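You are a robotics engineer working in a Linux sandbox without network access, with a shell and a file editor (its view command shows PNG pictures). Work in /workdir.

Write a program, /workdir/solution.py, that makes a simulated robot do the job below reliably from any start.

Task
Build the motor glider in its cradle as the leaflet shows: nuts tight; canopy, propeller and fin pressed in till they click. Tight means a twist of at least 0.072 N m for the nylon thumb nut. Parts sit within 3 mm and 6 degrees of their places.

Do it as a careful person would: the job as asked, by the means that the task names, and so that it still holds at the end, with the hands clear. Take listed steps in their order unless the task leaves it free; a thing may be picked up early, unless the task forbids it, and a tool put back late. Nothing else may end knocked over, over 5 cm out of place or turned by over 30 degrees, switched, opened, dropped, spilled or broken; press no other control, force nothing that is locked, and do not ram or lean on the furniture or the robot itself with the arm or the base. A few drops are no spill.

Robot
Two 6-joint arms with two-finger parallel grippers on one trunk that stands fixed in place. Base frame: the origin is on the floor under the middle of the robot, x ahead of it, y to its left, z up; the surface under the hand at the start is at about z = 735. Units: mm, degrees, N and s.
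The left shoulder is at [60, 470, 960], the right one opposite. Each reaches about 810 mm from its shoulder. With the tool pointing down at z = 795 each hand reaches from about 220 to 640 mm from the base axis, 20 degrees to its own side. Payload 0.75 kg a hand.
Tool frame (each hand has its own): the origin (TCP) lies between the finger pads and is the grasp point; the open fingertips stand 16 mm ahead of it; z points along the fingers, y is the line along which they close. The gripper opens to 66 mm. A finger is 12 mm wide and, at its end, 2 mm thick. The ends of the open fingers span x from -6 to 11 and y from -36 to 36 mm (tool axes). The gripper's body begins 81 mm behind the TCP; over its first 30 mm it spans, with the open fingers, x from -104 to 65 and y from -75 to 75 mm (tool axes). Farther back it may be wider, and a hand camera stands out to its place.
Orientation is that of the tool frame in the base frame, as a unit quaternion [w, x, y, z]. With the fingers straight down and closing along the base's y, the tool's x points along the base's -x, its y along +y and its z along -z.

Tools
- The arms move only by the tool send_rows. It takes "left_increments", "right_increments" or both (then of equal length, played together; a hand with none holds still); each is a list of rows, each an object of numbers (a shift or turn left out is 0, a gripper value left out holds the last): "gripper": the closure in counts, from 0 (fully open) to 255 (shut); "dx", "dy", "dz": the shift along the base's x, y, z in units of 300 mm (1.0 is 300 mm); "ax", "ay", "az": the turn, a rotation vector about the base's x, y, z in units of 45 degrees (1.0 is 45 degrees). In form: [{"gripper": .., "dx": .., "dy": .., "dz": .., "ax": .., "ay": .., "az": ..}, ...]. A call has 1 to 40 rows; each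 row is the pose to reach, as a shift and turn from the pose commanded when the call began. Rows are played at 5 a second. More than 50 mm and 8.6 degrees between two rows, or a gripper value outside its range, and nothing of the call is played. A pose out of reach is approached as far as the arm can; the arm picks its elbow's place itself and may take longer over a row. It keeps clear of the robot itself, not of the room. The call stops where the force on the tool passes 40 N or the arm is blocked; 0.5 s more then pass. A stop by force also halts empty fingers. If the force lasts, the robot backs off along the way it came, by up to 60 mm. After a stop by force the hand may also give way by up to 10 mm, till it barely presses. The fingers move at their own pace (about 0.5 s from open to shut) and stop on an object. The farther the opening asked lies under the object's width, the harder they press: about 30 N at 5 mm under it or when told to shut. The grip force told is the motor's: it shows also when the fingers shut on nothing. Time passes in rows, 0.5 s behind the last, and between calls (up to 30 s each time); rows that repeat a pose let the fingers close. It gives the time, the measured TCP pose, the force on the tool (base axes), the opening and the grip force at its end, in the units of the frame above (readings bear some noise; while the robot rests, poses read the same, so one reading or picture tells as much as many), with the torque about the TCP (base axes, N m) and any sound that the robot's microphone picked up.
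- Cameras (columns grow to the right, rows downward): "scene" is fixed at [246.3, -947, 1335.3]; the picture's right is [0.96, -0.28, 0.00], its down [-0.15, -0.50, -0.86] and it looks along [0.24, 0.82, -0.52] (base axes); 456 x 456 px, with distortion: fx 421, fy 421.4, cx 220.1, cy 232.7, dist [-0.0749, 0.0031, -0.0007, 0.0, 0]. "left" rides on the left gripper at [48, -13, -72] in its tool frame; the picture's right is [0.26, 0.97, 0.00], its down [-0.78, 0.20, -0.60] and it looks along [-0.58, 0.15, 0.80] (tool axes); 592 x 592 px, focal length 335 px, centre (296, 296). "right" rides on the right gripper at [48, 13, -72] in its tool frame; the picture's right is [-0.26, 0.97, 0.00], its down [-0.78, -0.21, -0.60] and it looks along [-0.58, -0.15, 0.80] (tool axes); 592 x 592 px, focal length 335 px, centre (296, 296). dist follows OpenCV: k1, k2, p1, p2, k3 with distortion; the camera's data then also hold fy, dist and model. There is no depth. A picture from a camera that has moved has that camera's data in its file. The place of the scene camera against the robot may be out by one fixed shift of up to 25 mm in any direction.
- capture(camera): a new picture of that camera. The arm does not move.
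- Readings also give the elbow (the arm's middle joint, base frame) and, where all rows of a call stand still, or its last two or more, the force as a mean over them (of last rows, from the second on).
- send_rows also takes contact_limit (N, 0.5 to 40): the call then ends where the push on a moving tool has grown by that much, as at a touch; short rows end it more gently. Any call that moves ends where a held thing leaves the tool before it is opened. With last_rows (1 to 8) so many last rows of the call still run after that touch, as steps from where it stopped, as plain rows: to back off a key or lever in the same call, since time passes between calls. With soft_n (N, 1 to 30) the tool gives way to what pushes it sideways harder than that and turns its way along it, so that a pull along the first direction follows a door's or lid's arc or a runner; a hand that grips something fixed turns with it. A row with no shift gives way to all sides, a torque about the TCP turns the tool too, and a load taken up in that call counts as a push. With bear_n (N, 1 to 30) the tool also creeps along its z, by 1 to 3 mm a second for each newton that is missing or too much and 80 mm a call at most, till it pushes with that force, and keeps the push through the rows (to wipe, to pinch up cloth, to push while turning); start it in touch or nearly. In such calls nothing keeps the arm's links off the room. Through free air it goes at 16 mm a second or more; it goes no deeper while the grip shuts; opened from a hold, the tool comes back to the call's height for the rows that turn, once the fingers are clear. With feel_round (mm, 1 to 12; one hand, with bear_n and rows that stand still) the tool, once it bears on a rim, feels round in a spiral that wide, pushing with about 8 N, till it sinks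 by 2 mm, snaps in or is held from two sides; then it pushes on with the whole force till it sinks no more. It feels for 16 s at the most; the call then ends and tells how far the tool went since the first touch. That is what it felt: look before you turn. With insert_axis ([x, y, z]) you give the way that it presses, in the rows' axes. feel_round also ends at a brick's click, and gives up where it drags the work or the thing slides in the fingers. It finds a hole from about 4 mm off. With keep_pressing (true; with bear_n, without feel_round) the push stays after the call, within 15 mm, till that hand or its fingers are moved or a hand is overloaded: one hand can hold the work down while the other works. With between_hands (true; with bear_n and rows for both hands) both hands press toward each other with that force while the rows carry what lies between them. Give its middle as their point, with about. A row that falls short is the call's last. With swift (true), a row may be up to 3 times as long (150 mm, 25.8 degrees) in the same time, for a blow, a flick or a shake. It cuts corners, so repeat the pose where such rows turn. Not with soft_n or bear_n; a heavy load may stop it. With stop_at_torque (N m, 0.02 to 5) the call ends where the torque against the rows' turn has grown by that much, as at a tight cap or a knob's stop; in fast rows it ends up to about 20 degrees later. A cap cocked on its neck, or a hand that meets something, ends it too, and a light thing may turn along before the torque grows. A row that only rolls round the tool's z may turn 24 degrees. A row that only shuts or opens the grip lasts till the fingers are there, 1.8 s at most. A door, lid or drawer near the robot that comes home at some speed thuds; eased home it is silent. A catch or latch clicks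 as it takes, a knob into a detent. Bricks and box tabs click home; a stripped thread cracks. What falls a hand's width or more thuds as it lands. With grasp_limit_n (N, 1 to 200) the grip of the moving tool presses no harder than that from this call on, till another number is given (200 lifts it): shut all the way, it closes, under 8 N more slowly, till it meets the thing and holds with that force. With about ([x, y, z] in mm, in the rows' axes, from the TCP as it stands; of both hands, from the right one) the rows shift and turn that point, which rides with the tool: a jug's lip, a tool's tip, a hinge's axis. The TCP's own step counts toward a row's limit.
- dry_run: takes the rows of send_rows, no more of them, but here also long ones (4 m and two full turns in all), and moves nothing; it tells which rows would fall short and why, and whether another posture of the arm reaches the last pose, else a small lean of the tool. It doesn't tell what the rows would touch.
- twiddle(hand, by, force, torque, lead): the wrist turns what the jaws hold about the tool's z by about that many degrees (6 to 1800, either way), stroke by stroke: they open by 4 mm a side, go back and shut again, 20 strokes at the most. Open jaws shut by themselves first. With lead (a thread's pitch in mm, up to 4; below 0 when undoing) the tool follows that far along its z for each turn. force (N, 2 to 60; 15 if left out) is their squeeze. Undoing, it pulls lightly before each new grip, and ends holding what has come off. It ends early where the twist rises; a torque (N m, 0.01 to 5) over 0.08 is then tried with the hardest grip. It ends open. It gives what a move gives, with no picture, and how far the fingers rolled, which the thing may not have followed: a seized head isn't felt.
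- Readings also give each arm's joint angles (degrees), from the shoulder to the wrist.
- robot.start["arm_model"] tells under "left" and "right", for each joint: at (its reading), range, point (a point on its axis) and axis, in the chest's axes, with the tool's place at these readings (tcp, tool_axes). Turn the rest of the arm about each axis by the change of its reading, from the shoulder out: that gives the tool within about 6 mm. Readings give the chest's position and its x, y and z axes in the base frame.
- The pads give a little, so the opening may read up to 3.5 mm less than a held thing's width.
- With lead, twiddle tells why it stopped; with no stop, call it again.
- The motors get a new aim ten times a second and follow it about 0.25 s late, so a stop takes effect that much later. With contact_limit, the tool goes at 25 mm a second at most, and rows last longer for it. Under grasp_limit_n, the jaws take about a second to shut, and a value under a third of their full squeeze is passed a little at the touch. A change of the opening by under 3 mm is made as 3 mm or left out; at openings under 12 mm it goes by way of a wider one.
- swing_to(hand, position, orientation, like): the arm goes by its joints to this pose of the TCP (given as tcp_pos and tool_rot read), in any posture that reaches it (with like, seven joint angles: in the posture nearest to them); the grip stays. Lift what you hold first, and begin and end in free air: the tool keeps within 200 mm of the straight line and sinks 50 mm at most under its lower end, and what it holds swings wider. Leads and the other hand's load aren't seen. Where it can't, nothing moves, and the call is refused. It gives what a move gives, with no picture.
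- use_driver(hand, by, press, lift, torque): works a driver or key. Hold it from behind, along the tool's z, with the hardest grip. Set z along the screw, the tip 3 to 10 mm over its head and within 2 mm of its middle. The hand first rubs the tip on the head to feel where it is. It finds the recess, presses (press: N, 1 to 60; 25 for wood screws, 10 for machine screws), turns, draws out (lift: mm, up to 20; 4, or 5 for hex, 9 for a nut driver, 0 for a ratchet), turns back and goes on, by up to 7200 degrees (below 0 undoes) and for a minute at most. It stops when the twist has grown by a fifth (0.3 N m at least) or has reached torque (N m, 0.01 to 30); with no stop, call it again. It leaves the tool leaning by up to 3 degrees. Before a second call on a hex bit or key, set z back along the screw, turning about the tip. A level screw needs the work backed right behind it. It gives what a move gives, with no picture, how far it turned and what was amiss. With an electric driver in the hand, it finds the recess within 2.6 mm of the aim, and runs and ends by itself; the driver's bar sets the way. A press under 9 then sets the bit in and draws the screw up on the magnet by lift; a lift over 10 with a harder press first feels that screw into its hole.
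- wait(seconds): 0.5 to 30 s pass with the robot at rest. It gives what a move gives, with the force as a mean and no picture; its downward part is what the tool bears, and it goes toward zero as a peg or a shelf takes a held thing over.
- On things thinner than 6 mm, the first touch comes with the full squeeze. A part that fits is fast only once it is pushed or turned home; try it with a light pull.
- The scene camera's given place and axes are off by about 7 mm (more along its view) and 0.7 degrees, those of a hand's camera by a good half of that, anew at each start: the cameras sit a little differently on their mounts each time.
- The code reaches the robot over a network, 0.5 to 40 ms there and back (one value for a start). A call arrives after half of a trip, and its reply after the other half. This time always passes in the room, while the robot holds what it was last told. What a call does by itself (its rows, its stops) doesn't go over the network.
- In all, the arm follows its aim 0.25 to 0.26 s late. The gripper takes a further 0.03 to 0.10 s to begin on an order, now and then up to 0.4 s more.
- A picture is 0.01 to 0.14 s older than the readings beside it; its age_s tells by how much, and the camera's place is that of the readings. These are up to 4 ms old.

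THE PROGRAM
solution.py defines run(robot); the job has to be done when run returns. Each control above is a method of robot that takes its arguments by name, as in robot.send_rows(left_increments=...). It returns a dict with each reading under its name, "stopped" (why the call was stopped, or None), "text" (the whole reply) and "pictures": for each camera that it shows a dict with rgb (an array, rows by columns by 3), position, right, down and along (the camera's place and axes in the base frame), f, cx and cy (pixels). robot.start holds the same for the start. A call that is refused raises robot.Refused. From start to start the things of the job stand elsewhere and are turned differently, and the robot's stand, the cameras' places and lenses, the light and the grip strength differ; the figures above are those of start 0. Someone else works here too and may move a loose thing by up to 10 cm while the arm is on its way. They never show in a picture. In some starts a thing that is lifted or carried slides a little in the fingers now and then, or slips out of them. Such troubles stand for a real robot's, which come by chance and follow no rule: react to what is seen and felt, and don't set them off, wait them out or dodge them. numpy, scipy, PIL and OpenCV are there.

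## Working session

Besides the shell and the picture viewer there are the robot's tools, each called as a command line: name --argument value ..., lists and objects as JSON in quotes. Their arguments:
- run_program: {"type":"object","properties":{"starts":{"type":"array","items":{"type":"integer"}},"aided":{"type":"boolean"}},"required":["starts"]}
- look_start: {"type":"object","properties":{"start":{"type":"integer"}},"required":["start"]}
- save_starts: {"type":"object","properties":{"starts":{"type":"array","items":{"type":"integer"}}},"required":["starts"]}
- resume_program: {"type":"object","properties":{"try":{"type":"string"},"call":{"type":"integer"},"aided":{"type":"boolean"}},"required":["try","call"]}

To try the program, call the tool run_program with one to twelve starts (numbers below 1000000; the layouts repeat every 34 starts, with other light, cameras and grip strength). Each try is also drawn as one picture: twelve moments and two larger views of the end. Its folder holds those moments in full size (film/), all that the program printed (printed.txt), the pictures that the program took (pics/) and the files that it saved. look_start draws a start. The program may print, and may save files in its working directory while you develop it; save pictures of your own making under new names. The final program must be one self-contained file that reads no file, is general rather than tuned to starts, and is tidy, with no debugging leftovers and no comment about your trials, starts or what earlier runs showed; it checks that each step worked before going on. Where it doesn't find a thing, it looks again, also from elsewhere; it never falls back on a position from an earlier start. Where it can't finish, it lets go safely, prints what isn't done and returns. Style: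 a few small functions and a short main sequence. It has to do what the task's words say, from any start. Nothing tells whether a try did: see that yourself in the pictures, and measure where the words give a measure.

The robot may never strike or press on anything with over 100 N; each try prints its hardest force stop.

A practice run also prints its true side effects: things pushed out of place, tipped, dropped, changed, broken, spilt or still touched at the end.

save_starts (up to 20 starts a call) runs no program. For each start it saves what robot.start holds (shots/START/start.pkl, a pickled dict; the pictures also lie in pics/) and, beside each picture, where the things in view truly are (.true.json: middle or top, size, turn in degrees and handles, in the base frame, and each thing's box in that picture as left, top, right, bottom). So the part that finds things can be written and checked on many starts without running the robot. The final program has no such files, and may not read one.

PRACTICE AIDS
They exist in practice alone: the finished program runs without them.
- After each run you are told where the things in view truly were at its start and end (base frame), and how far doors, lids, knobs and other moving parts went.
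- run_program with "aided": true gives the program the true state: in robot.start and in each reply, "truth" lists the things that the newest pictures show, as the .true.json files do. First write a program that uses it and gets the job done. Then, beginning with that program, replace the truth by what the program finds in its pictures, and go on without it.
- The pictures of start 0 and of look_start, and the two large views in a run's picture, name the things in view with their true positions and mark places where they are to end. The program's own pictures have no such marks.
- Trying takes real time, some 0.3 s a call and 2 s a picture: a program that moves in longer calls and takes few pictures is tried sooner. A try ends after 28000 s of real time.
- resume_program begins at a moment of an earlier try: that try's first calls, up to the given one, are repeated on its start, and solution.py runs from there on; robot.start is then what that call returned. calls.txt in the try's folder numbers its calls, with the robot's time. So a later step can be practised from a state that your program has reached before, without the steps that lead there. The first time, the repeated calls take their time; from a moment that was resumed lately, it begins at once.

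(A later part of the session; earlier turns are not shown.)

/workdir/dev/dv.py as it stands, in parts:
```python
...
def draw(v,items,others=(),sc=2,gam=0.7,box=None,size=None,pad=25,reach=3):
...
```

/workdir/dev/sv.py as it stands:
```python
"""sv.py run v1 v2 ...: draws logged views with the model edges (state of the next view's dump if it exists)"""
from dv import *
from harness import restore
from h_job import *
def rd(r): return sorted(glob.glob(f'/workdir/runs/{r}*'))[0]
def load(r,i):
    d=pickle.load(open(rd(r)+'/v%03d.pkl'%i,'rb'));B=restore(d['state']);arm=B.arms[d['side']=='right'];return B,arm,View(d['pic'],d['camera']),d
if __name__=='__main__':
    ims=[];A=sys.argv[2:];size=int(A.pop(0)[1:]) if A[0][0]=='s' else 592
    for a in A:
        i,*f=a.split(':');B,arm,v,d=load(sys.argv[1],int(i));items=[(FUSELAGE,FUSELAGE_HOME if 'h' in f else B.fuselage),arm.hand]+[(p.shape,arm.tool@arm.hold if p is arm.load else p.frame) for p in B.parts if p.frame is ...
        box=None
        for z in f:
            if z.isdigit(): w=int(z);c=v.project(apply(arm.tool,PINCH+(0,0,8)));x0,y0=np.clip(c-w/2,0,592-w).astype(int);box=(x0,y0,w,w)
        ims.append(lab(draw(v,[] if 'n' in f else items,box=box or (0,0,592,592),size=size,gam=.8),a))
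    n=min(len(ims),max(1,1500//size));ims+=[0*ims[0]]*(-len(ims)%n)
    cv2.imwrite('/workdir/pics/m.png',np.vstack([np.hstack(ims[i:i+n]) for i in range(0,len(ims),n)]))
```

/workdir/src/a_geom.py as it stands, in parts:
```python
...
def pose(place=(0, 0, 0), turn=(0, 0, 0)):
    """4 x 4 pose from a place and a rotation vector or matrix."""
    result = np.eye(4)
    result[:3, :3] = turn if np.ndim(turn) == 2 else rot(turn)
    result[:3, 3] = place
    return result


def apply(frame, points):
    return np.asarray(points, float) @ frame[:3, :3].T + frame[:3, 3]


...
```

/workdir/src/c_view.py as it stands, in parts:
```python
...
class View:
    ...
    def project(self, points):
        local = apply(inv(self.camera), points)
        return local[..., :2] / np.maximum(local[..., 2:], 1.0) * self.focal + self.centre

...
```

run_program --starts '[9,15,16,18,22,25,30,20,28,5,19,29]' --aided true

```text
start 9: the program ran to its end; ended at 320 s after 146 calls; force stops 0; side effects: gl body tipped; picture: runs/041_start9/film.png
truly, at the start (base frame, mm): slim battery middle [597.0, 455.0, 743.0], turned -17.0 degrees; glider receiver middle [696.0, 355.0, 757.0], turned -113.0 degrees; tail servo middle [462.0, -399.0, 760.0], turned 143.0 degrees; tail servo middle [490.0, -442.0, 760.0], turned -14.0 degrees; glider wing middle [440.0, -20.0, 769.0], turned 0.0 degrees; glider tailplane middle [575.0, -304.0, 759.0], turned -90.0 degrees; glider canopy middle [593.0, 262.0, 759.0], turned -83.0 degrees; glider fin middle [655.0, -408.0, 789.0], turned -90.0 degrees; glider propeller middle [557.0, 361.0, 768.0], turned -180.0 degrees; glider fuselage middle [570.0, -24.0, 815.0], turned -90.0 degrees; blue project board middle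 [555.0, -20.0, 771.0], turned -90.0 degrees
truly, at the end (base frame, mm): slim battery middle [597.0, 455.0, 743.0], turned -17.0 degrees; glider receiver middle [667.0, 324.0, 757.0], turned -121.0 degrees; tail servo middle [344.0, -393.0, 760.0], turned 135.0 degrees; glider wing middle [365.0, -14.0, 769.0], turned -7.0 degrees; glider tailplane middle [465.0, -314.0, 759.0], turned -98.0 degrees; glider canopy middle [553.0, 245.0, 759.0], turned -91.0 degrees; nylon thumb nut middle [391.0, 315.0, 753.0], turned -72.0 degrees; glider fin middle [521.0, -425.0, 789.0], turned -98.0 degrees; glider propeller middle [529.0, 347.0, 768.0], turned 172.0 degrees; blue project board middle [477.0, -29.0, 771.0], turned -98.0 degrees; glider fuselage middle [486.0, -20.0, 817.0], turned -96.0 degrees
TROUBLE the wing was missed

start 15: the program ran to its end; ended at 129 s after 59 calls; force stops 0; side effects: none; picture: runs/041_start15/film.png
truly, at the start (base frame, mm): slim battery middle [442.0, 362.0, 757.0], turned -124.0 degrees; glider receiver middle [594.0, 455.0, 742.0], turned 23.0 degrees; tail servo middle [414.0, -291.0, 760.0], turned 151.0 degrees; tail servo middle [531.0, -429.0, 760.0], turned 132.0 degrees; glider wing middle [440.0, -20.0, 769.0], turned 0.0 degrees; glider tailplane middle [575.0, -304.0, 759.0], turned -90.0 degrees; glider canopy middle [617.0, 275.0, 759.0], turned -75.0 degrees; glider fin middle [655.0, -408.0, 789.0], turned -90.0 degrees; glider propeller middle [557.0, 361.0, 768.0], turned -180.0 degrees; glider fuselage middle [570.0, -24.0, 815.0], turned -90.0 degrees; blue project board middle [555.0, -20.0, 771.0], turned -90.0 degrees
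truly, at the end (base frame, mm): slim battery middle [423.0, 364.0, 757.0], turned -130.0 degrees; glider receiver middle [594.0, 455.0, 742.0], turned 23.0 degrees; tail servo middle [330.0, -283.0, 760.0], turned 145.0 degrees; tail servo middle [436.0, -432.0, 760.0], turned 127.0 degrees; glider wing middle [382.0, -16.0, 769.0], turned -5.0 degrees; glider tailplane middle [489.0, -313.0, 759.0], turned -96.0 degrees; glider canopy middle [587.0, 260.0, 759.0], turned -81.0 degrees; nylon thumb nut middle [583.0, 71.0, 753.0], turned 11.0 degrees; nylon thumb nut middle [544.0, -159.0, 753.0], turned -10.0 degrees; glider fin middle [551.0, -423.0, 789.0], turned -96.0 degrees; glider propeller middle [534.0, 351.0, 768.0], turned 174.0 degrees; carbon arm middle [299.0, 684.0, 952.0], turned 3.0 degrees; glider fuselage middle [510.0, -28.0, 815.0], turned -95.0 degrees
TROUBLE the board is not found

start 16: the program ran to its end; ended at 396 s after 169 calls; force stops 0; side effects: gl body tipped; picture: runs/041_start16/film.png
truly, at the start (base frame, mm): slim battery middle [531.0, 462.0, 743.0], turned -7.0 degrees; glider receiver middle [602.0, 263.0, 757.0], turned -107.0 degrees; tail servo middle [413.0, -413.0, 760.0], turned -97.0 degrees; tail servo middle [565.0, -429.0, 760.0], turned -99.0 degrees; glider wing middle [440.0, -20.0, 769.0], turned 0.0 degrees; glider tailplane middle [575.0, -304.0, 759.0], turned -90.0 degrees; glider canopy middle [730.0, 410.0, 759.0], turned -70.0 degrees; nylon thumb nut middle [664.0, 418.0, 753.0], turned -57.0 degrees; nylon thumb nut middle [598.0, -226.0, 753.0], turned 169.0 degrees; glider fin middle [655.0, -408.0, 789.0], turned -90.0 degrees; glider propeller middle [557.0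, 361.0, 768.0], turned -180.0 degrees; glider fuselage middle [570.0, -24.0, 815.0], turned -90.0 degrees; blue project board middle [555.0, -20.0, 771.0], turned -90.0 degrees
truly, at the end (base frame, mm): slim battery middle [531.0, 462.0, 743.0], turned -7.0 degrees; tail servo middle [265.0, -390.0, 760.0], turned -105.0 degrees; tail servo middle [414.0, -428.0, 760.0], turned -107.0 degrees; glider wing middle [346.0, -5.0, 769.0], turned -8.0 degrees; glider tailplane middle [439.0, -308.0, 759.0], turned -99.0 degrees; glider canopy middle [700.0, 373.0, 759.0], turned -79.0 degrees; nylon thumb nut middle [637.0, 391.0, 753.0], turned -66.0 degrees; nylon thumb nut middle [341.0, -401.0, 753.0], turned -160.0 degrees; glider fin middle [490.0, -420.0, 789.0], turned -99.0 degrees; glider propeller middle [520.0, 351.0, 768.0], turned 171.0 degrees; blue project board middle [457.0, -24.0, 771.0], turned -99.0 degrees; glider fuselage middle [468.0, -15.0, 817.0], turned -98.0 degrees
TROUBLE the wing was missed

start 18: the program ran to its end; ended at 71 s after 29 calls; force stops 1, the hardest at 40 N; side effects: pb glider is still touched; picture: runs/041_start18/film.png
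truly, at the start (base frame, mm): slim battery middle [403.0, 231.0, 757.0], turned -133.0 degrees; glider receiver middle [646.0, 320.0, 757.0], turned 161.0 degrees; tail servo middle [480.0, -250.0, 760.0], turned 34.0 degrees; tail servo middle [374.0, -555.0, 742.0], turned -16.0 degrees; glider wing middle [390.0, -70.0, 769.0], turned 0.0 degrees; glider tailplane middle [525.0, -354.0, 759.0], turned -90.0 degrees; glider canopy middle [556.0, 218.0, 759.0], turned 42.0 degrees; nylon thumb nut middle [631.0, 391.0, 742.0], turned -176.0 degrees; nylon thumb nut middle [598.0, 113.0, 753.0], turned 122.0 degrees; glider fin middle [605.0, -458.0, 789.0], turned -90.0 degrees; glider propeller middle [507.0, 311.0, 768.0], turned -180.0 degrees; glider fuselage middle [520.0, -74.0, 815.0], turned -90.0 degrees; blue project board middle [505.0, -70.0, 771.0], turned -90.0 degrees
truly, at the end (base frame, mm): slim battery middle [405.0, 232.0, 757.0], turned -133.0 degrees; glider receiver middle [647.0, 323.0, 757.0], turned 161.0 degrees; tail servo middle [484.0, -249.0, 760.0], turned 34.0 degrees; tail servo middle [374.0, -555.0, 742.0], turned -16.0 degrees; glider wing middle [393.0, -69.0, 769.0], turned 0.0 degrees; glider tailplane middle [530.0, -353.0, 759.0], turned -90.0 degrees; glider canopy middle [558.0, 220.0, 759.0], turned 42.0 degrees; nylon thumb nut middle [631.0, 391.0, 742.0], turned -176.0 degrees; nylon thumb nut middle [600.0, 115.0, 753.0], turned 122.0 degrees; glider fin middle [611.0, -456.0, 789.0], turned -90.0 degrees; glider propeller middle [508.0, 312.0, 768.0], turned -180.0 degrees; blue project board middle [509.0, -68.0, 771.0], turned -90.0 degrees; glider fuselage middle [517.0, -70.0, 817.0], turned -90.0 degrees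; carbon arm middle [249.0, 634.0, 952.0], turned 3.0 degrees
TROUBLE stopped in row 18 (right hand): the force on the tool passed its limit at 40 N (the readings are from after the stop); the commanded pose is now the measured one

start 22: the program ran to its end; ended at 337 s after 148 calls; force stops 0; side effects: none; picture: runs/041_start22/film.png
truly, at the start (base frame, mm): slim battery middle [548.0, 395.0, 757.0], turned -156.0 degrees; glider receiver middle [777.0, 498.0, 742.0], turned -86.0 degrees; tail servo middle [417.0, -211.0, 760.0], turned -173.0 degrees; tail servo middle [522.0, -347.0, 760.0], turned -63.0 degrees; glider wing middle [440.0, 80.0, 769.0], turned 0.0 degrees; glider tailplane middle [575.0, -204.0, 759.0], turned -90.0 degrees; glider canopy middle [627.0, 326.0, 759.0], turned 89.0 degrees; nylon thumb nut middle [723.0, 265.0, 753.0], turned -150.0 degrees; nylon thumb nut middle [667.0, 203.0, 753.0], turned 86.0 degrees; glider fin middle [655.0, -308.0, 789.0], turned -90.0 degrees; glider propeller middle [557.0, 461.0, 768.0], turned -180.0 degrees; glider fuselage middle [570.0, 76.0, 815.0], turned -90.0 degrees; blue project board middle [555.0, 80.0, 771.0], turned -90.0 degrees
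truly, at the end (base frame, mm): slim battery middle [508.0, 380.0, 757.0], turned -165.0 degrees; glider receiver middle [777.0, 498.0, 742.0], turned -86.0 degrees; tail servo middle [294.0, -201.0, 760.0], turned 179.0 degrees; tail servo middle [382.0, -350.0, 760.0], turned -70.0 degrees; glider wing middle [355.0, 84.0, 769.0], turned -8.0 degrees; glider tailplane middle [456.0, -112.0, 814.0], turned -98.0 degrees; glider canopy middle [575.0, 301.0, 759.0], turned 81.0 degrees; nylon thumb nut middle [662.0, 228.0, 753.0], turned -158.0 degrees; nylon thumb nut middle [597.0, 174.0, 753.0], turned 78.0 degrees; glider fin middle [508.0, -419.0, 742.0], turned 60.0 degrees; glider propeller middle [524.0, 444.0, 768.0], turned 172.0 degrees; blue project board middle [467.0, 68.0, 771.0], turned -98.0 degrees; glider fuselage middle [482.0, 61.0, 815.0], turned -98.0 degrees; carbon arm middle [299.0, 784.0, 952.0], turned 3.0 degrees
TROUBLE the tailplane is not in its seat

start 25: the program ran to its end; ended at 309 s after 146 calls; force stops 0; side effects: none; picture: runs/041_start25/film.png
truly, at the start (base frame, mm): slim battery middle [544.0, 502.0, 743.0], turned -172.0 degrees; glider receiver middle [615.0, 274.0, 757.0], turned -17.0 degrees; tail servo middle [531.0, -351.0, 760.0], turned 90.0 degrees; tail servo middle [515.0, -139.0, 760.0], turned 35.0 degrees; glider wing middle [440.0, 30.0, 769.0], turned 0.0 degrees; glider tailplane middle [575.0, -254.0, 759.0], turned -90.0 degrees; glider canopy middle [721.0, 460.0, 759.0], turned 71.0 degrees; nylon thumb nut middle [590.0, 313.0, 753.0], turned 108.0 degrees; nylon thumb nut middle [615.0, -189.0, 753.0], turned -13.0 degrees; glider fin middle [655.0, -358.0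, 789.0], turned -90.0 degrees; glider propeller middle [557.0, 411.0, 768.0], turned -180.0 degrees; glider fuselage middle [570.0, 26.0, 815.0], turned -90.0 degrees; blue project board middle [555.0, 30.0, 771.0], turned -90.0 degrees
truly, at the end (base frame, mm): glider receiver middle [559.0, 255.0, 757.0], turned -25.0 degrees; tail servo middle [392.0, -351.0, 760.0], turned 82.0 degrees; tail servo middle [402.0, -138.0, 760.0], turned 26.0 degrees; glider wing middle [351.0, 39.0, 769.0], turned -8.0 degrees; glider tailplane middle [450.0, -158.0, 813.0], turned -99.0 degrees; glider canopy middle [692.0, 424.0, 759.0], turned 63.0 degrees; nylon thumb nut middle [496.0, -202.0, 753.0], turned -21.0 degrees; glider fin middle [501.0, -374.0, 789.0], turned -98.0 degrees; glider propeller middle [520.0, 398.0, 768.0], turned 172.0 degrees; blue project board middle [463.0, 22.0, 771.0], turned -98.0 degrees; glider fuselage middle [476.0, 16.0, 815.0], turned -99.0 degrees; racing drone middle [508.0, 831.0, 963.0], turned -2.0 degrees
TROUBLE the tailplane is not in its seat

start 30: the program ran to its end; ended at 74 s after 30 calls; force stops 0; side effects: pb glider is still touched; gl body is still touched; picture: runs/041_start30/film.png
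truly, at the start (base frame, mm): slim battery middle [386.0, 250.0, 757.0], turned -109.0 degrees; glider receiver middle [586.0, 457.0, 746.0], turned -83.0 degrees; tail servo middle [412.0, -409.0, 760.0], turned -139.0 degrees; tail servo middle [458.0, -88.0, 760.0], turned -142.0 degrees; glider wing middle [390.0, -20.0, 769.0], turned 0.0 degrees; glider tailplane middle [525.0, -304.0, 759.0], turned -90.0 degrees; glider canopy middle [543.0, 276.0, 759.0], turned -27.0 degrees; nylon thumb nut middle [677.0, 391.0, 753.0], turned 83.0 degrees; glider fin middle [605.0, -408.0, 789.0], turned -90.0 degrees; glider propeller middle [507.0, 361.0, 768.0], turned -180.0 degrees; glider fuselage middle [520.0, -24.0, 815.0], turned -90.0 degrees; blue project board middle [505.0, -20.0, 771.0], turned -90.0 degrees
truly, at the end (base frame, mm): slim battery middle [386.0, 251.0, 757.0], turned -109.0 degrees; glider receiver middle [586.0, 457.0, 746.0], turned -83.0 degrees; tail servo middle [412.0, -408.0, 760.0], turned -139.0 degrees; tail servo middle [458.0, -87.0, 760.0], turned -142.0 degrees; glider wing middle [390.0, -19.0, 769.0], turned 0.0 degrees; glider tailplane middle [525.0, -304.0, 759.0], turned -90.0 degrees; glider canopy middle [543.0, 277.0, 759.0], turned -27.0 degrees; nylon thumb nut middle [677.0, 392.0, 753.0], turned 83.0 degrees; glider fin middle [605.0, -407.0, 789.0], turned -90.0 degrees; glider propeller middle [507.0, 361.0, 768.0], turned 180.0 degrees; blue project board middle [505.0, -19.0, 771.0], turned -90.0 degrees; glider fuselage middle [524.0, -18.0, 814.0], turned -89.0 degrees; carbon arm middle [249.0, 684.0, 952.0], turned 3.0 degrees; racing drone middle [458.0, 781.0, 963.0], turned -2.0 degrees; drone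 prop middle [113.0, 718.0, 953.0], turned 8.0 degrees
TROUBLE the cradle was missed

start 20: the program ran to its end; ended at 505 s after 213 calls; force stops 0; side effects: gl canopy is still touched; picture: runs/041_start20/film.png
truly, at the start (base frame, mm): slim battery middle [444.0, 194.0, 757.0], turned -66.0 degrees; glider receiver middle [674.0, 330.0, 742.0], turned 93.0 degrees; tail servo middle [423.0, -212.0, 760.0], turned -149.0 degrees; tail servo middle [453.0, -532.0, 748.0], turned 101.0 degrees; glider wing middle [340.0, -70.0, 769.0], turned 0.0 degrees; glider tailplane middle [475.0, -354.0, 759.0], turned -90.0 degrees; glider canopy middle [542.0, 21.0, 759.0], turned 105.0 degrees; nylon thumb nut middle [532.0, 232.0, 753.0], turned -156.0 degrees; nylon thumb nut middle [545.0, -538.0, 742.0], turned 180.0 degrees; glider fin middle [555.0, -458.0, 789.0], turned -90.0 degrees; glider propeller middle [457.0, 311.0, 768.0], turned -180.0 degrees; glider fuselage middle [470.0, -74.0, 815.0], turned -90.0 degrees; blue project board middle [455.0, -70.0, 771.0], turned -90.0 degrees
truly, at the end (base frame, mm): slim battery middle [409.0, 196.0, 757.0], turned -74.0 degrees; glider receiver middle [674.0, 330.0, 742.0], turned 93.0 degrees; tail servo middle [345.0, -204.0, 760.0], turned -156.0 degrees; tail servo middle [451.0, -540.0, 748.0], turned 106.0 degrees; glider wing middle [273.0, -53.0, 769.0], turned -6.0 degrees; glider tailplane middle [381.0, -352.0, 759.0], turned -96.0 degrees; glider canopy middle [419.0, 51.0, 822.0], turned -97.0 degrees; nylon thumb nut middle [543.0, -543.0, 742.0], turned 177.0 degrees; glider fin middle [438.0, -463.0, 789.0], turned -98.0 degrees; glider propeller middle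 [430.0, 311.0, 768.0], turned 173.0 degrees; glider fuselage middle [395.0, -72.0, 817.0], turned -97.0 degrees; blue project board middle [386.0, -67.0, 771.0], turned -97.0 degrees; carbon arm middle [199.0, 634.0, 952.0], turned 3.0 degrees; drone prop middle [596.0, 659.0, 953.0], turned -7.0 degrees; racing drone middle [408.0, 731.0, 963.0], turned -2.0 degrees; drone prop middle [710.0, 664.0, 953.0], turned 1.0 degrees
TROUBLE the canopy does not click

start 28: the program ran to its end; ended at 302 s after 135 calls; force stops 0; side effects: gl canopy is still touched; picture: runs/041_start28/film.png
truly, at the start (base frame, mm): slim battery middle [437.0, 316.0, 757.0], turned -131.0 degrees; glider receiver middle [623.0, 295.0, 757.0], turned -96.0 degrees; tail servo middle [510.0, -198.0, 760.0], turned 75.0 degrees; tail servo middle [421.0, -413.0, 760.0], turned 25.0 degrees; glider wing middle [440.0, -20.0, 769.0], turned 0.0 degrees; glider tailplane middle [575.0, -304.0, 759.0], turned -90.0 degrees; glider canopy middle [601.0, 220.0, 759.0], turned 44.0 degrees; nylon thumb nut middle [631.0, -29.0, 753.0], turned 103.0 degrees; nylon thumb nut middle [597.0, -490.0, 742.0], turned 5.0 degrees; glider fin middle [655.0, -408.0, 789.0], turned -90.0 degrees; glider propeller middle [557.0, 361.0, 768.0], turned -180.0 degrees; glider fuselage middle [570.0, -24.0, 815.0], turned -90.0 degrees; blue project board middle [555.0, -20.0, 771.0], turned -90.0 degrees
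truly, at the end (base frame, mm): slim battery middle [399.0, 324.0, 757.0], turned -140.0 degrees; glider receiver middle [578.0, 276.0, 757.0], turned -105.0 degrees; tail servo middle [398.0, -195.0, 760.0], turned 67.0 degrees; tail servo middle [280.0, -395.0, 760.0], turned 17.0 degrees; glider wing middle [351.0, -8.0, 769.0], turned -8.0 degrees; glider tailplane middle [446.0, -310.0, 759.0], turned -98.0 degrees; glider canopy middle [501.0, 95.0, 822.0], turned -98.0 degrees; nylon thumb nut middle [539.0, -44.0, 753.0], turned 95.0 degrees; nylon thumb nut middle [589.0, -505.0, 742.0], turned -8.0 degrees; glider fin middle [501.0, -422.0, 789.0], turned -98.0 degrees; glider propeller middle [521.0, 351.0, 768.0], turned 172.0 degrees; glider fuselage middle [472.0, -29.0, 816.0], turned -98.0 degrees; blue project board middle [463.0, -25.0, 771.0], turned -98.0 degrees
TROUBLE the canopy does not click

start 5: the program ran to its end; ended at 355 s after 165 calls; force stops 0; side effects: gl canopy is still touched; picture: runs/041_start5/film.png
truly, at the start (base frame, mm): slim battery middle [544.0, 440.0, 753.0], turned 118.0 degrees; glider receiver middle [746.0, 358.0, 757.0], turned -102.0 degrees; tail servo middle [530.0, -357.0, 760.0], turned -171.0 degrees; tail servo middle [425.0, -465.0, 760.0], turned 89.0 degrees; glider wing middle [440.0, -20.0, 769.0], turned 0.0 degrees; glider tailplane middle [575.0, -304.0, 759.0], turned -90.0 degrees; glider canopy middle [606.0, 279.0, 759.0], turned 92.0 degrees; nylon thumb nut middle [608.0, 175.0, 753.0], turned 88.0 degrees; nylon thumb nut middle [625.0, -150.0, 753.0], turned 38.0 degrees; glider fin middle [655.0, -408.0, 789.0], turned -90.0 degrees; glider propeller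 middle [557.0, 361.0, 768.0], turned -180.0 degrees; glider fuselage middle [570.0, -24.0, 815.0], turned -90.0 degrees; blue project board middle [555.0, -20.0, 771.0], turned -90.0 degrees; carbon arm middle [299.0, 684.0, 952.0], turned 3.0 degrees
truly, at the end (base frame, mm): slim battery middle [535.0, 450.0, 745.0], turned 100.0 degrees; tail servo middle [395.0, -354.0, 760.0], turned -180.0 degrees; tail servo middle [276.0, -446.0, 760.0], turned 81.0 degrees; glider wing middle [350.0, -7.0, 769.0], turned -8.0 degrees; glider tailplane middle [445.0, -309.0, 759.0], turned -98.0 degrees; glider canopy middle [499.0, 96.0, 818.0], turned -100.0 degrees; nylon thumb nut middle [545.0, 160.0, 753.0], turned 79.0 degrees; nylon thumb nut middle [517.0, -163.0, 753.0], turned 30.0 degrees; glider fin middle [498.0, -421.0, 789.0], turned -99.0 degrees; glider propeller middle [518.0, 352.0, 768.0], turned 171.0 degrees; glider fuselage middle [472.0, -28.0, 816.0], turned -99.0 degrees; blue project board middle [462.0, -25.0, 771.0], turned -99.0 degrees
TROUBLE the canopy does not click

start 19: the program ran to its end; ended at 342 s after 149 calls; force stops 0; side effects: gl body tipped; picture: runs/041_start19/film.png
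truly, at the start (base frame, mm): slim battery middle [444.0, 276.0, 757.0], turned -84.0 degrees; glider receiver middle [618.0, 287.0, 757.0], turned -82.0 degrees; tail servo middle [455.0, -369.0, 760.0], turned -135.0 degrees; tail servo middle [450.0, -277.0, 760.0], turned 89.0 degrees; glider wing middle [440.0, -20.0, 769.0], turned 0.0 degrees; glider tailplane middle [575.0, -304.0, 759.0], turned -90.0 degrees; glider canopy middle [739.0, 421.0, 753.0], turned -45.0 degrees; nylon thumb nut middle [623.0, 250.0, 753.0], turned 110.0 degrees; nylon thumb nut middle [740.0, -420.0, 753.0], turned 44.0 degrees; glider fin middle [655.0, -408.0, 789.0], turned -90.0 degrees; glider propeller middle [557.0, 361.0, 768.0], turned -180.0 degrees
truly, at the end (base frame, mm): slim battery middle [494.0, 108.0, 817.0], turned 82.0 degrees; glider receiver middle [575.0, 269.0, 757.0], turned -90.0 degrees; tail servo middle [325.0, -358.0, 760.0], turned -143.0 degrees; tail servo middle [332.0, -266.0, 760.0], turned 81.0 degrees; glider wing middle [354.0, -10.0, 769.0], turned -8.0 degrees; glider tailplane middle [451.0, -311.0, 759.0], turned -98.0 degrees; glider canopy middle [725.0, 402.0, 753.0], turned -31.0 degrees; nylon thumb nut middle [602.0, -446.0, 753.0], turned 36.0 degrees; glider fin middle [505.0, -423.0, 789.0], turned -98.0 degrees; glider propeller middle [524.0, 349.0, 768.0], turned 172.0 degrees; glider fuselage middle [474.0, -30.0, 818.0], turned -98.0 degrees; blue project board middle [467.0, -27.0, 771.0], turned -98.0 degrees
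TROUBLE the battery is not in its seat

start 29: the program ran to its end; ended at 232 s after 110 calls; force stops 0; side effects: none; picture: runs/041_start29/film.png
truly, at the start (base frame, mm): slim battery middle [485.0, 222.0, 757.0], turned -170.0 degrees; tail servo middle [454.0, -166.0, 760.0], turned 76.0 degrees; tail servo middle [383.0, -374.0, 760.0], turned 142.0 degrees; glider wing middle [390.0, -70.0, 769.0], turned 0.0 degrees; glider tailplane middle [525.0, -354.0, 759.0], turned -90.0 degrees; glider canopy middle [546.0, 394.0, 753.0], turned -150.0 degrees; nylon thumb nut middle [652.0, 341.0, 753.0], turned -37.0 degrees; glider fin middle [605.0, -458.0, 789.0], turned -90.0 degrees; glider propeller middle [507.0, 311.0, 768.0], turned -180.0 degrees; glider fuselage middle [520.0, -74.0, 815.0], turned -90.0 degrees; blue project board middle [505.0, -70.0, 771.0], turned -90.0 degrees
truly, at the end (base frame, mm): slim battery middle [465.0, 218.0, 757.0], turned -175.0 degrees; glider receiver middle [545.0, 81.0, 757.0], turned -139.0 degrees; tail servo middle [409.0, -166.0, 760.0], turned 72.0 degrees; tail servo middle [470.0, -112.0, 817.0], turned -94.0 degrees; glider wing middle [349.0, -66.0, 769.0], turned -4.0 degrees; glider tailplane middle [468.0, -360.0, 759.0], turned -94.0 degrees; glider canopy middle [545.0, 388.0, 753.0], turned -156.0 degrees; nylon thumb nut middle [641.0, 324.0, 753.0], turned -41.0 degrees; nylon thumb nut middle [512.0, -259.0, 753.0], turned -141.0 degrees; glider fin middle [534.0, -468.0, 789.0], turned -94.0 degrees; glider propeller middle [492.0, 305.0, 768.0], turned 176.0 degrees; glider fuselage middle [478.0, -77.0, 815.0], turned -94.0 degrees; blue project board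 middle [462.0, -74.0, 771.0], turned -94.0 degrees; carbon arm middle [249.0, 634.0, 952.0], turned 3.0 degrees
TROUBLE the servo is not in its seat
```

```bash
cd /workdir; for k in 9 18 30 15; do echo == $k; W=170 dev/lg 041_start$k 200 | grep -v survey | head -40; done
```

```text
== 9
0 v0 look r no grid
9 v4 look r no grid
15 v8 CHECKPOINT seen 15
15 v8 board [([549.03, -11.56, 752.25]), ([545.05, -9.29, 747.15])] [(0.8765028370392894), (0.5458496957534968)]
19 v9 rehearsed [ 3.92 2.66 3.84 -0.28 -0.26 0.2 ]
20 v9 rehearsed [-0.4 1.1 -1.41 -0.14 0.34 0.08]
21 v9 arrived [ 6.07 -4.62 15.07 -0.43 -1.86 -0.4 ] [-1.6 1.8 9.3]
22 v9 arrived [ -5.72 2.89 -12.49 0.28 1.09 0.21] [-1.3 1.3 0.9]
23 v9 arrived [ 0.6 -1.26 0.72 -0.04 0.16 0.22] [-0.7 1.4 1. ]
24 v9 post 19.90 20 [-0.56 -4.34 0.67 -0.12 0.04 -0.29]
27 v9 look r no grid
28 v10 rehearsed [-1.67 1.79 2.48 -0.22 -0.57 0.16]
29 v10 rehearsed [-0.51 -0.78 -1.16 0.13 0.13 -0.09]
30 v10 arrived [ 8.03 3.1 20.81 0.96 -1.98 -0.33] [-9.7 -5.7 18.3]
31 v10 arrived [ -7.89 -4.69 -19.65 -1.06 1.77 0.1 ] [-1. -0.7 0.7]
32 v10 arrived [ 1.91 2. 2.18 0.3 -0.22 0.01] [-0.6 0.1 1.6]
33 v10 arrived [-0.43 -0.5 -1.4 -0.12 0.12 0.1 ] [-1.8 -0.5 1.4]
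34 v10 post 34.70 31 [-1.28 1.59 -2.1 0.03 0.28 0.03]
35 v10 stroke [-229.57 301.97 272.99 7.72 32.06 -7.69] [-1.5 0.2 -1.5]
37 v10 stroke [-83.89 -8.18 0.1 0.28 -0.46 -1.84] [8.1 2.8 0.2]
41 v10 look l no grid
43 v11 look l no grid
45 v12 look l no grid
48 v13 look l no grid
50 v14 look l no grid
52 v15 look l no grid
54 v16 look l no grid
56 v17 look l no grid
61 v19 look r no grid
63 v21 board [([486.59, -19.78, 751.77]), ([483.61, -17.95, 747.15])] [(-4.9515128197437965), (-5.3638406381460655)]
66 v22 rehearsed [0.76 4.08 0.74 0.02 0.05 0.13]
67 v22 rehearsed [-0.57 0.53 -1.36 0.14 0.09 0.43]
68 v22 arrived [ 2.98 -2.83 9.93 -0.54 -0.87 -0.27] [-6.2 4.9 10.1]
69 v22 arrived [-1.53 1.26 -8.21 0.33 0.4 -0.32] [-1.7 0.5 1.6]
70 v22 arrived [ 2.24 -0.66 10.66 0. -0.86 0.29] [-6. 4.6 11.1]
71 v22 arrived [ -2.51 1.15 -10.63 -0.04 1.04 0.02] [-1.2 1. 1. ]
72 v22 arrived [ 4.29 -0.84 11.9 -0.03 -1.41 0.05] [-5.3 4.3 11.8]
73 v22 post 19.90 20 [ 3.07 -4.95 10.05 -0.47 -1.3 -0.48]
77 v23 rehearsed [-1.38 0.29 2.6 -0.05 -0.42 0.18]
78 v23 rehearsed [-0.64 -0.44 -1.12 0.01 0.43 -0.02]
== 18
0 v0 look r no grid
13 v7 CHECKPOINT seen 13
13 v7 board [([504.28, -70.61, 749.54]), ([501.85, -14.37, 746.75])] [(-0.05761914995999805), (0.2844552688542175)]
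16 v8 rehearsed [ 1.74 2.71 0.4 -0.44 -0.15 0.64]
17 v8 rehearsed [ 0.1 -1.51 2.03 -0.17 -0.29 -0.23]
18 v8 rehearsed [ 0.55 -0.16 1.27 -0.03 0.09 0.05]
19 v8 arrived [ 3.59 -0.11 11.16 -0.42 -0.95 0.32] [-2.6 4.8 8.6]
20 v8 arrived [ -4.08 0.38 -10.47 0.37 0.72 -0.42] [-0.2 0.8 1. ]
21 v8 arrived [ 0.29 -0.88 -1.06 0.09 0.27 0.1 ] [-0.9 1.3 0.9]
22 v8 post 19.90 20 [-0.03 -4.73 -0.72 -0.34 -0.12 -0.39]
25 v8 look r no grid
26 v9 rehearsed [-0.19 2.75 3.82 -0.17 -0.16 -0.22]
27 v9 rehearsed [-0.59 0.29 0.73 0.15 -0.18 0.21]
28 v9 arrived [ 7.1 3.85 22.17 0.92 -2.22 -0.19] [-12.1 -7.5 22.2]
29 v9 !! stopped in row 18 (right hand): the force on the tool passed its limit at 40 N (the readings are from after the stop); the commanded pose is now the measured one
29 v9 TROUBLE stopped in row 18 (right hand): the force on the tool passed its limit at 40 N (the readings are from after the stop); the commanded pose is now the measure
== 30
13 v7 CHECKPOINT seen 13
13 v7 board [([504.44, -18.8 , 749.78]), ([517.5 , -17.18, 749.7 ])] [(0.023657614385984956), (0.24399117489017152)]
16 v8 rehearsed [ 1.81 2.86 3.78 -0.09 -0.15 0.47]
17 v8 rehearsed [ 0.06 -1.25 1.98 -0.39 -0.35 0.24]
18 v8 arrived [ 0. 0.41 -1.18 0.29 0.23 -0.05] [-0.8 1.1 0.6]
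19 v8 post 19.90 20 [-0.87 -4.92 -0.71 -0.34 0.02 -0.74]
23 v9 rehearsed [ 0.71 1.21 3.55 0.43 -0.24 0.15]
24 v9 rehearsed [-0.33 -0.52 -0.2 -0.05 0.02 -0.24]
25 v9 arrived [ 6.95 3.26 20.38 1.12 -1.84 -0.19] [-9.7 -5.6 20.4]
26 v9 arrived [ -9.27 -3.82 -21.15 -1.31 2.35 0.3 ] [-0.5 -0.2 1. ]
27 v9 arrived [ 9.48 3.02 21.16 1.15 -2.18 -0.29] [-9. -6.7 20.7]
28 v9 arrived [ -9.59 -2.75 -22.07 -1.25 2.17 0.08] [-0.5 -0.5 1.9]
29 v9 arrived [ 8.94 2.02 20.36 1.45 -2.05 -0.09] [-11.3 -7. 20.1]
30 v9 post 12.00 31 [ 13.6 -10.27 14.59 -0.19 -1.76 -0.61]
30 v9 TROUBLE the cradle was missed
== 15
13 v7 CHECKPOINT seen 13
13 v7 board [([555.27, -19.77, 749.27]), ([553.37, -17.43, 739.48])] [(0.020974529128993613), (0.25710294224304486)]
16 v8 rehearsed [ 4.4 2.7 4.31 -0.31 -0.32 0.71]
17 v8 rehearsed [-0.44 0.03 -0.41 -0.25 -0.07 0.13]
18 v8 arrived [ 3.07 -0.44 10.3 -0.04 -0.97 0.19] [-4.9 4.8 9.2]
19 v8 arrived [-2.14 0.28 -9.1 0.16 0.71 -0.35] [-0.6 0.2 0.1]
20 v8 arrived [ 0.29 -0.71 0.67 -0.06 0.13 -0.06] [-0.7 0.2 1.4]
21 v8 post 19.80 20 [-0.63 -4.61 0.6 -0.32 -0.12 -0.38]
25 v9 rehearsed [ 0.48 2.56 6.46 0.27 -0.62 0.06]
26 v9 rehearsed [ 1.5 0.16 3.64 0. -0.42 -0.27]
27 v9 rehearsed [-0.48 -0.68 0.94 0.22 -0.06 0.14]
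28 v9 arrived [-3.34 -1.28 -7.16 -0.69 0.97 0.01] [-2.2 -1.1 0.6]
29 v9 arrived [10.51 4.6 26.66 1.49 -2.76 -0.15] [-11.8 -7.7 22.6]
30 v9 arrived [-10.37 -4.6 -24.87 -1.16 2.61 0.04] [-2.6 0.3 2.8]
31 v9 arrived [ 3.47 2.58 1.11 -0.02 -0.43 0.03] [ 0.7 -1.1 1.5]
32 v9 arrived [-1.84 -2.01 -1.62 0.07 0.04 0.03] [-1.4 -0.4 1. ]
33 v9 post 34.70 31 [-3.08 3.89 -1.31 0.46 0.06 0.28]
34 v9 stroke [-237.02 296.1 277.16 1.17 27.96 -5.09] [-2.1 1. -1.3]
36 v9 stroke [-91.34 -7.62 -0.41 -0.03 -0.27 -0.94] [ 7.4 3.5 -0.1]
40 v9 look l no grid
42 v10 look l no grid
44 v11 look l no grid
47 v12 look l no grid
49 v13 look l no grid
51 v14 look l no grid
53 v15 look l no grid
55 v16 look l no grid
57 v17 look l no grid
59 v18 look l no grid
59 v19 TROUBLE the board is not found
```

View /workdir/runs/041_start9/film.png

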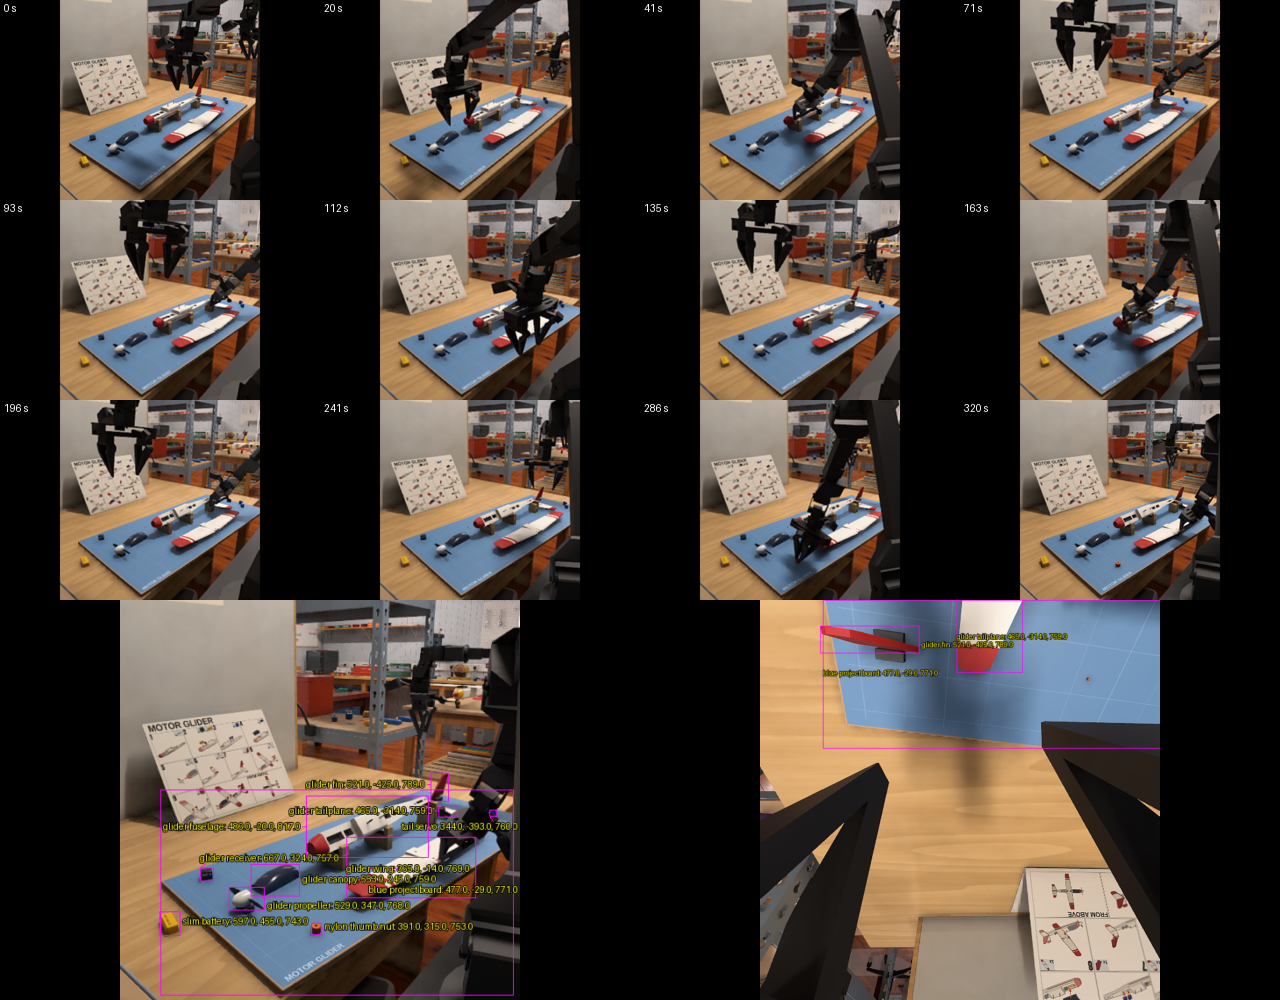

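```bash
cd /workdir/dev; cat > t9.py <<'E'
from sv import *
ims=[]
def wire(im,v,sh,fr,sc,x0,y0,col):
    for s in sh.solids:
        for a,b in s.ends:
            p,q=((v.project(apply(fr,(a,b)))-(x0,y0)+.5)*sc).astype(int);cv2.line(im,tuple(map(int,p)),tuple(map(int,q)),col,1,cv2.LINE_AA)
for r,i,c,w in (('041_start15',8,(-12,150,40),260),('041_start15',9,(2,-203,40),260),('041_start15',2,(-12,0,40),150),('041_start15',5,(-12,0,40),150),('041_start22',2,(-12,150,40),150),('041_start22',5,(0,-200,40),150)):
    B,arm,v,d=load(r,i);x0,y0=np.clip(v.project(np.array(c,float))-w/2,0,592-w).astype(int);im=draw(v,[],box=(x0,y0,w,w),size=500,gam=.7)
    wire(im,v,STANDS,pose(),500/w,x0,y0,(0,255,0));ims.append(im)
cv2.imwrite('/workdir/pics/m.png',np.vstack([np.hstack(ims[:3]),np.hstack(ims[3:])]))
E
python t9.py
```

```text
(no output)
```

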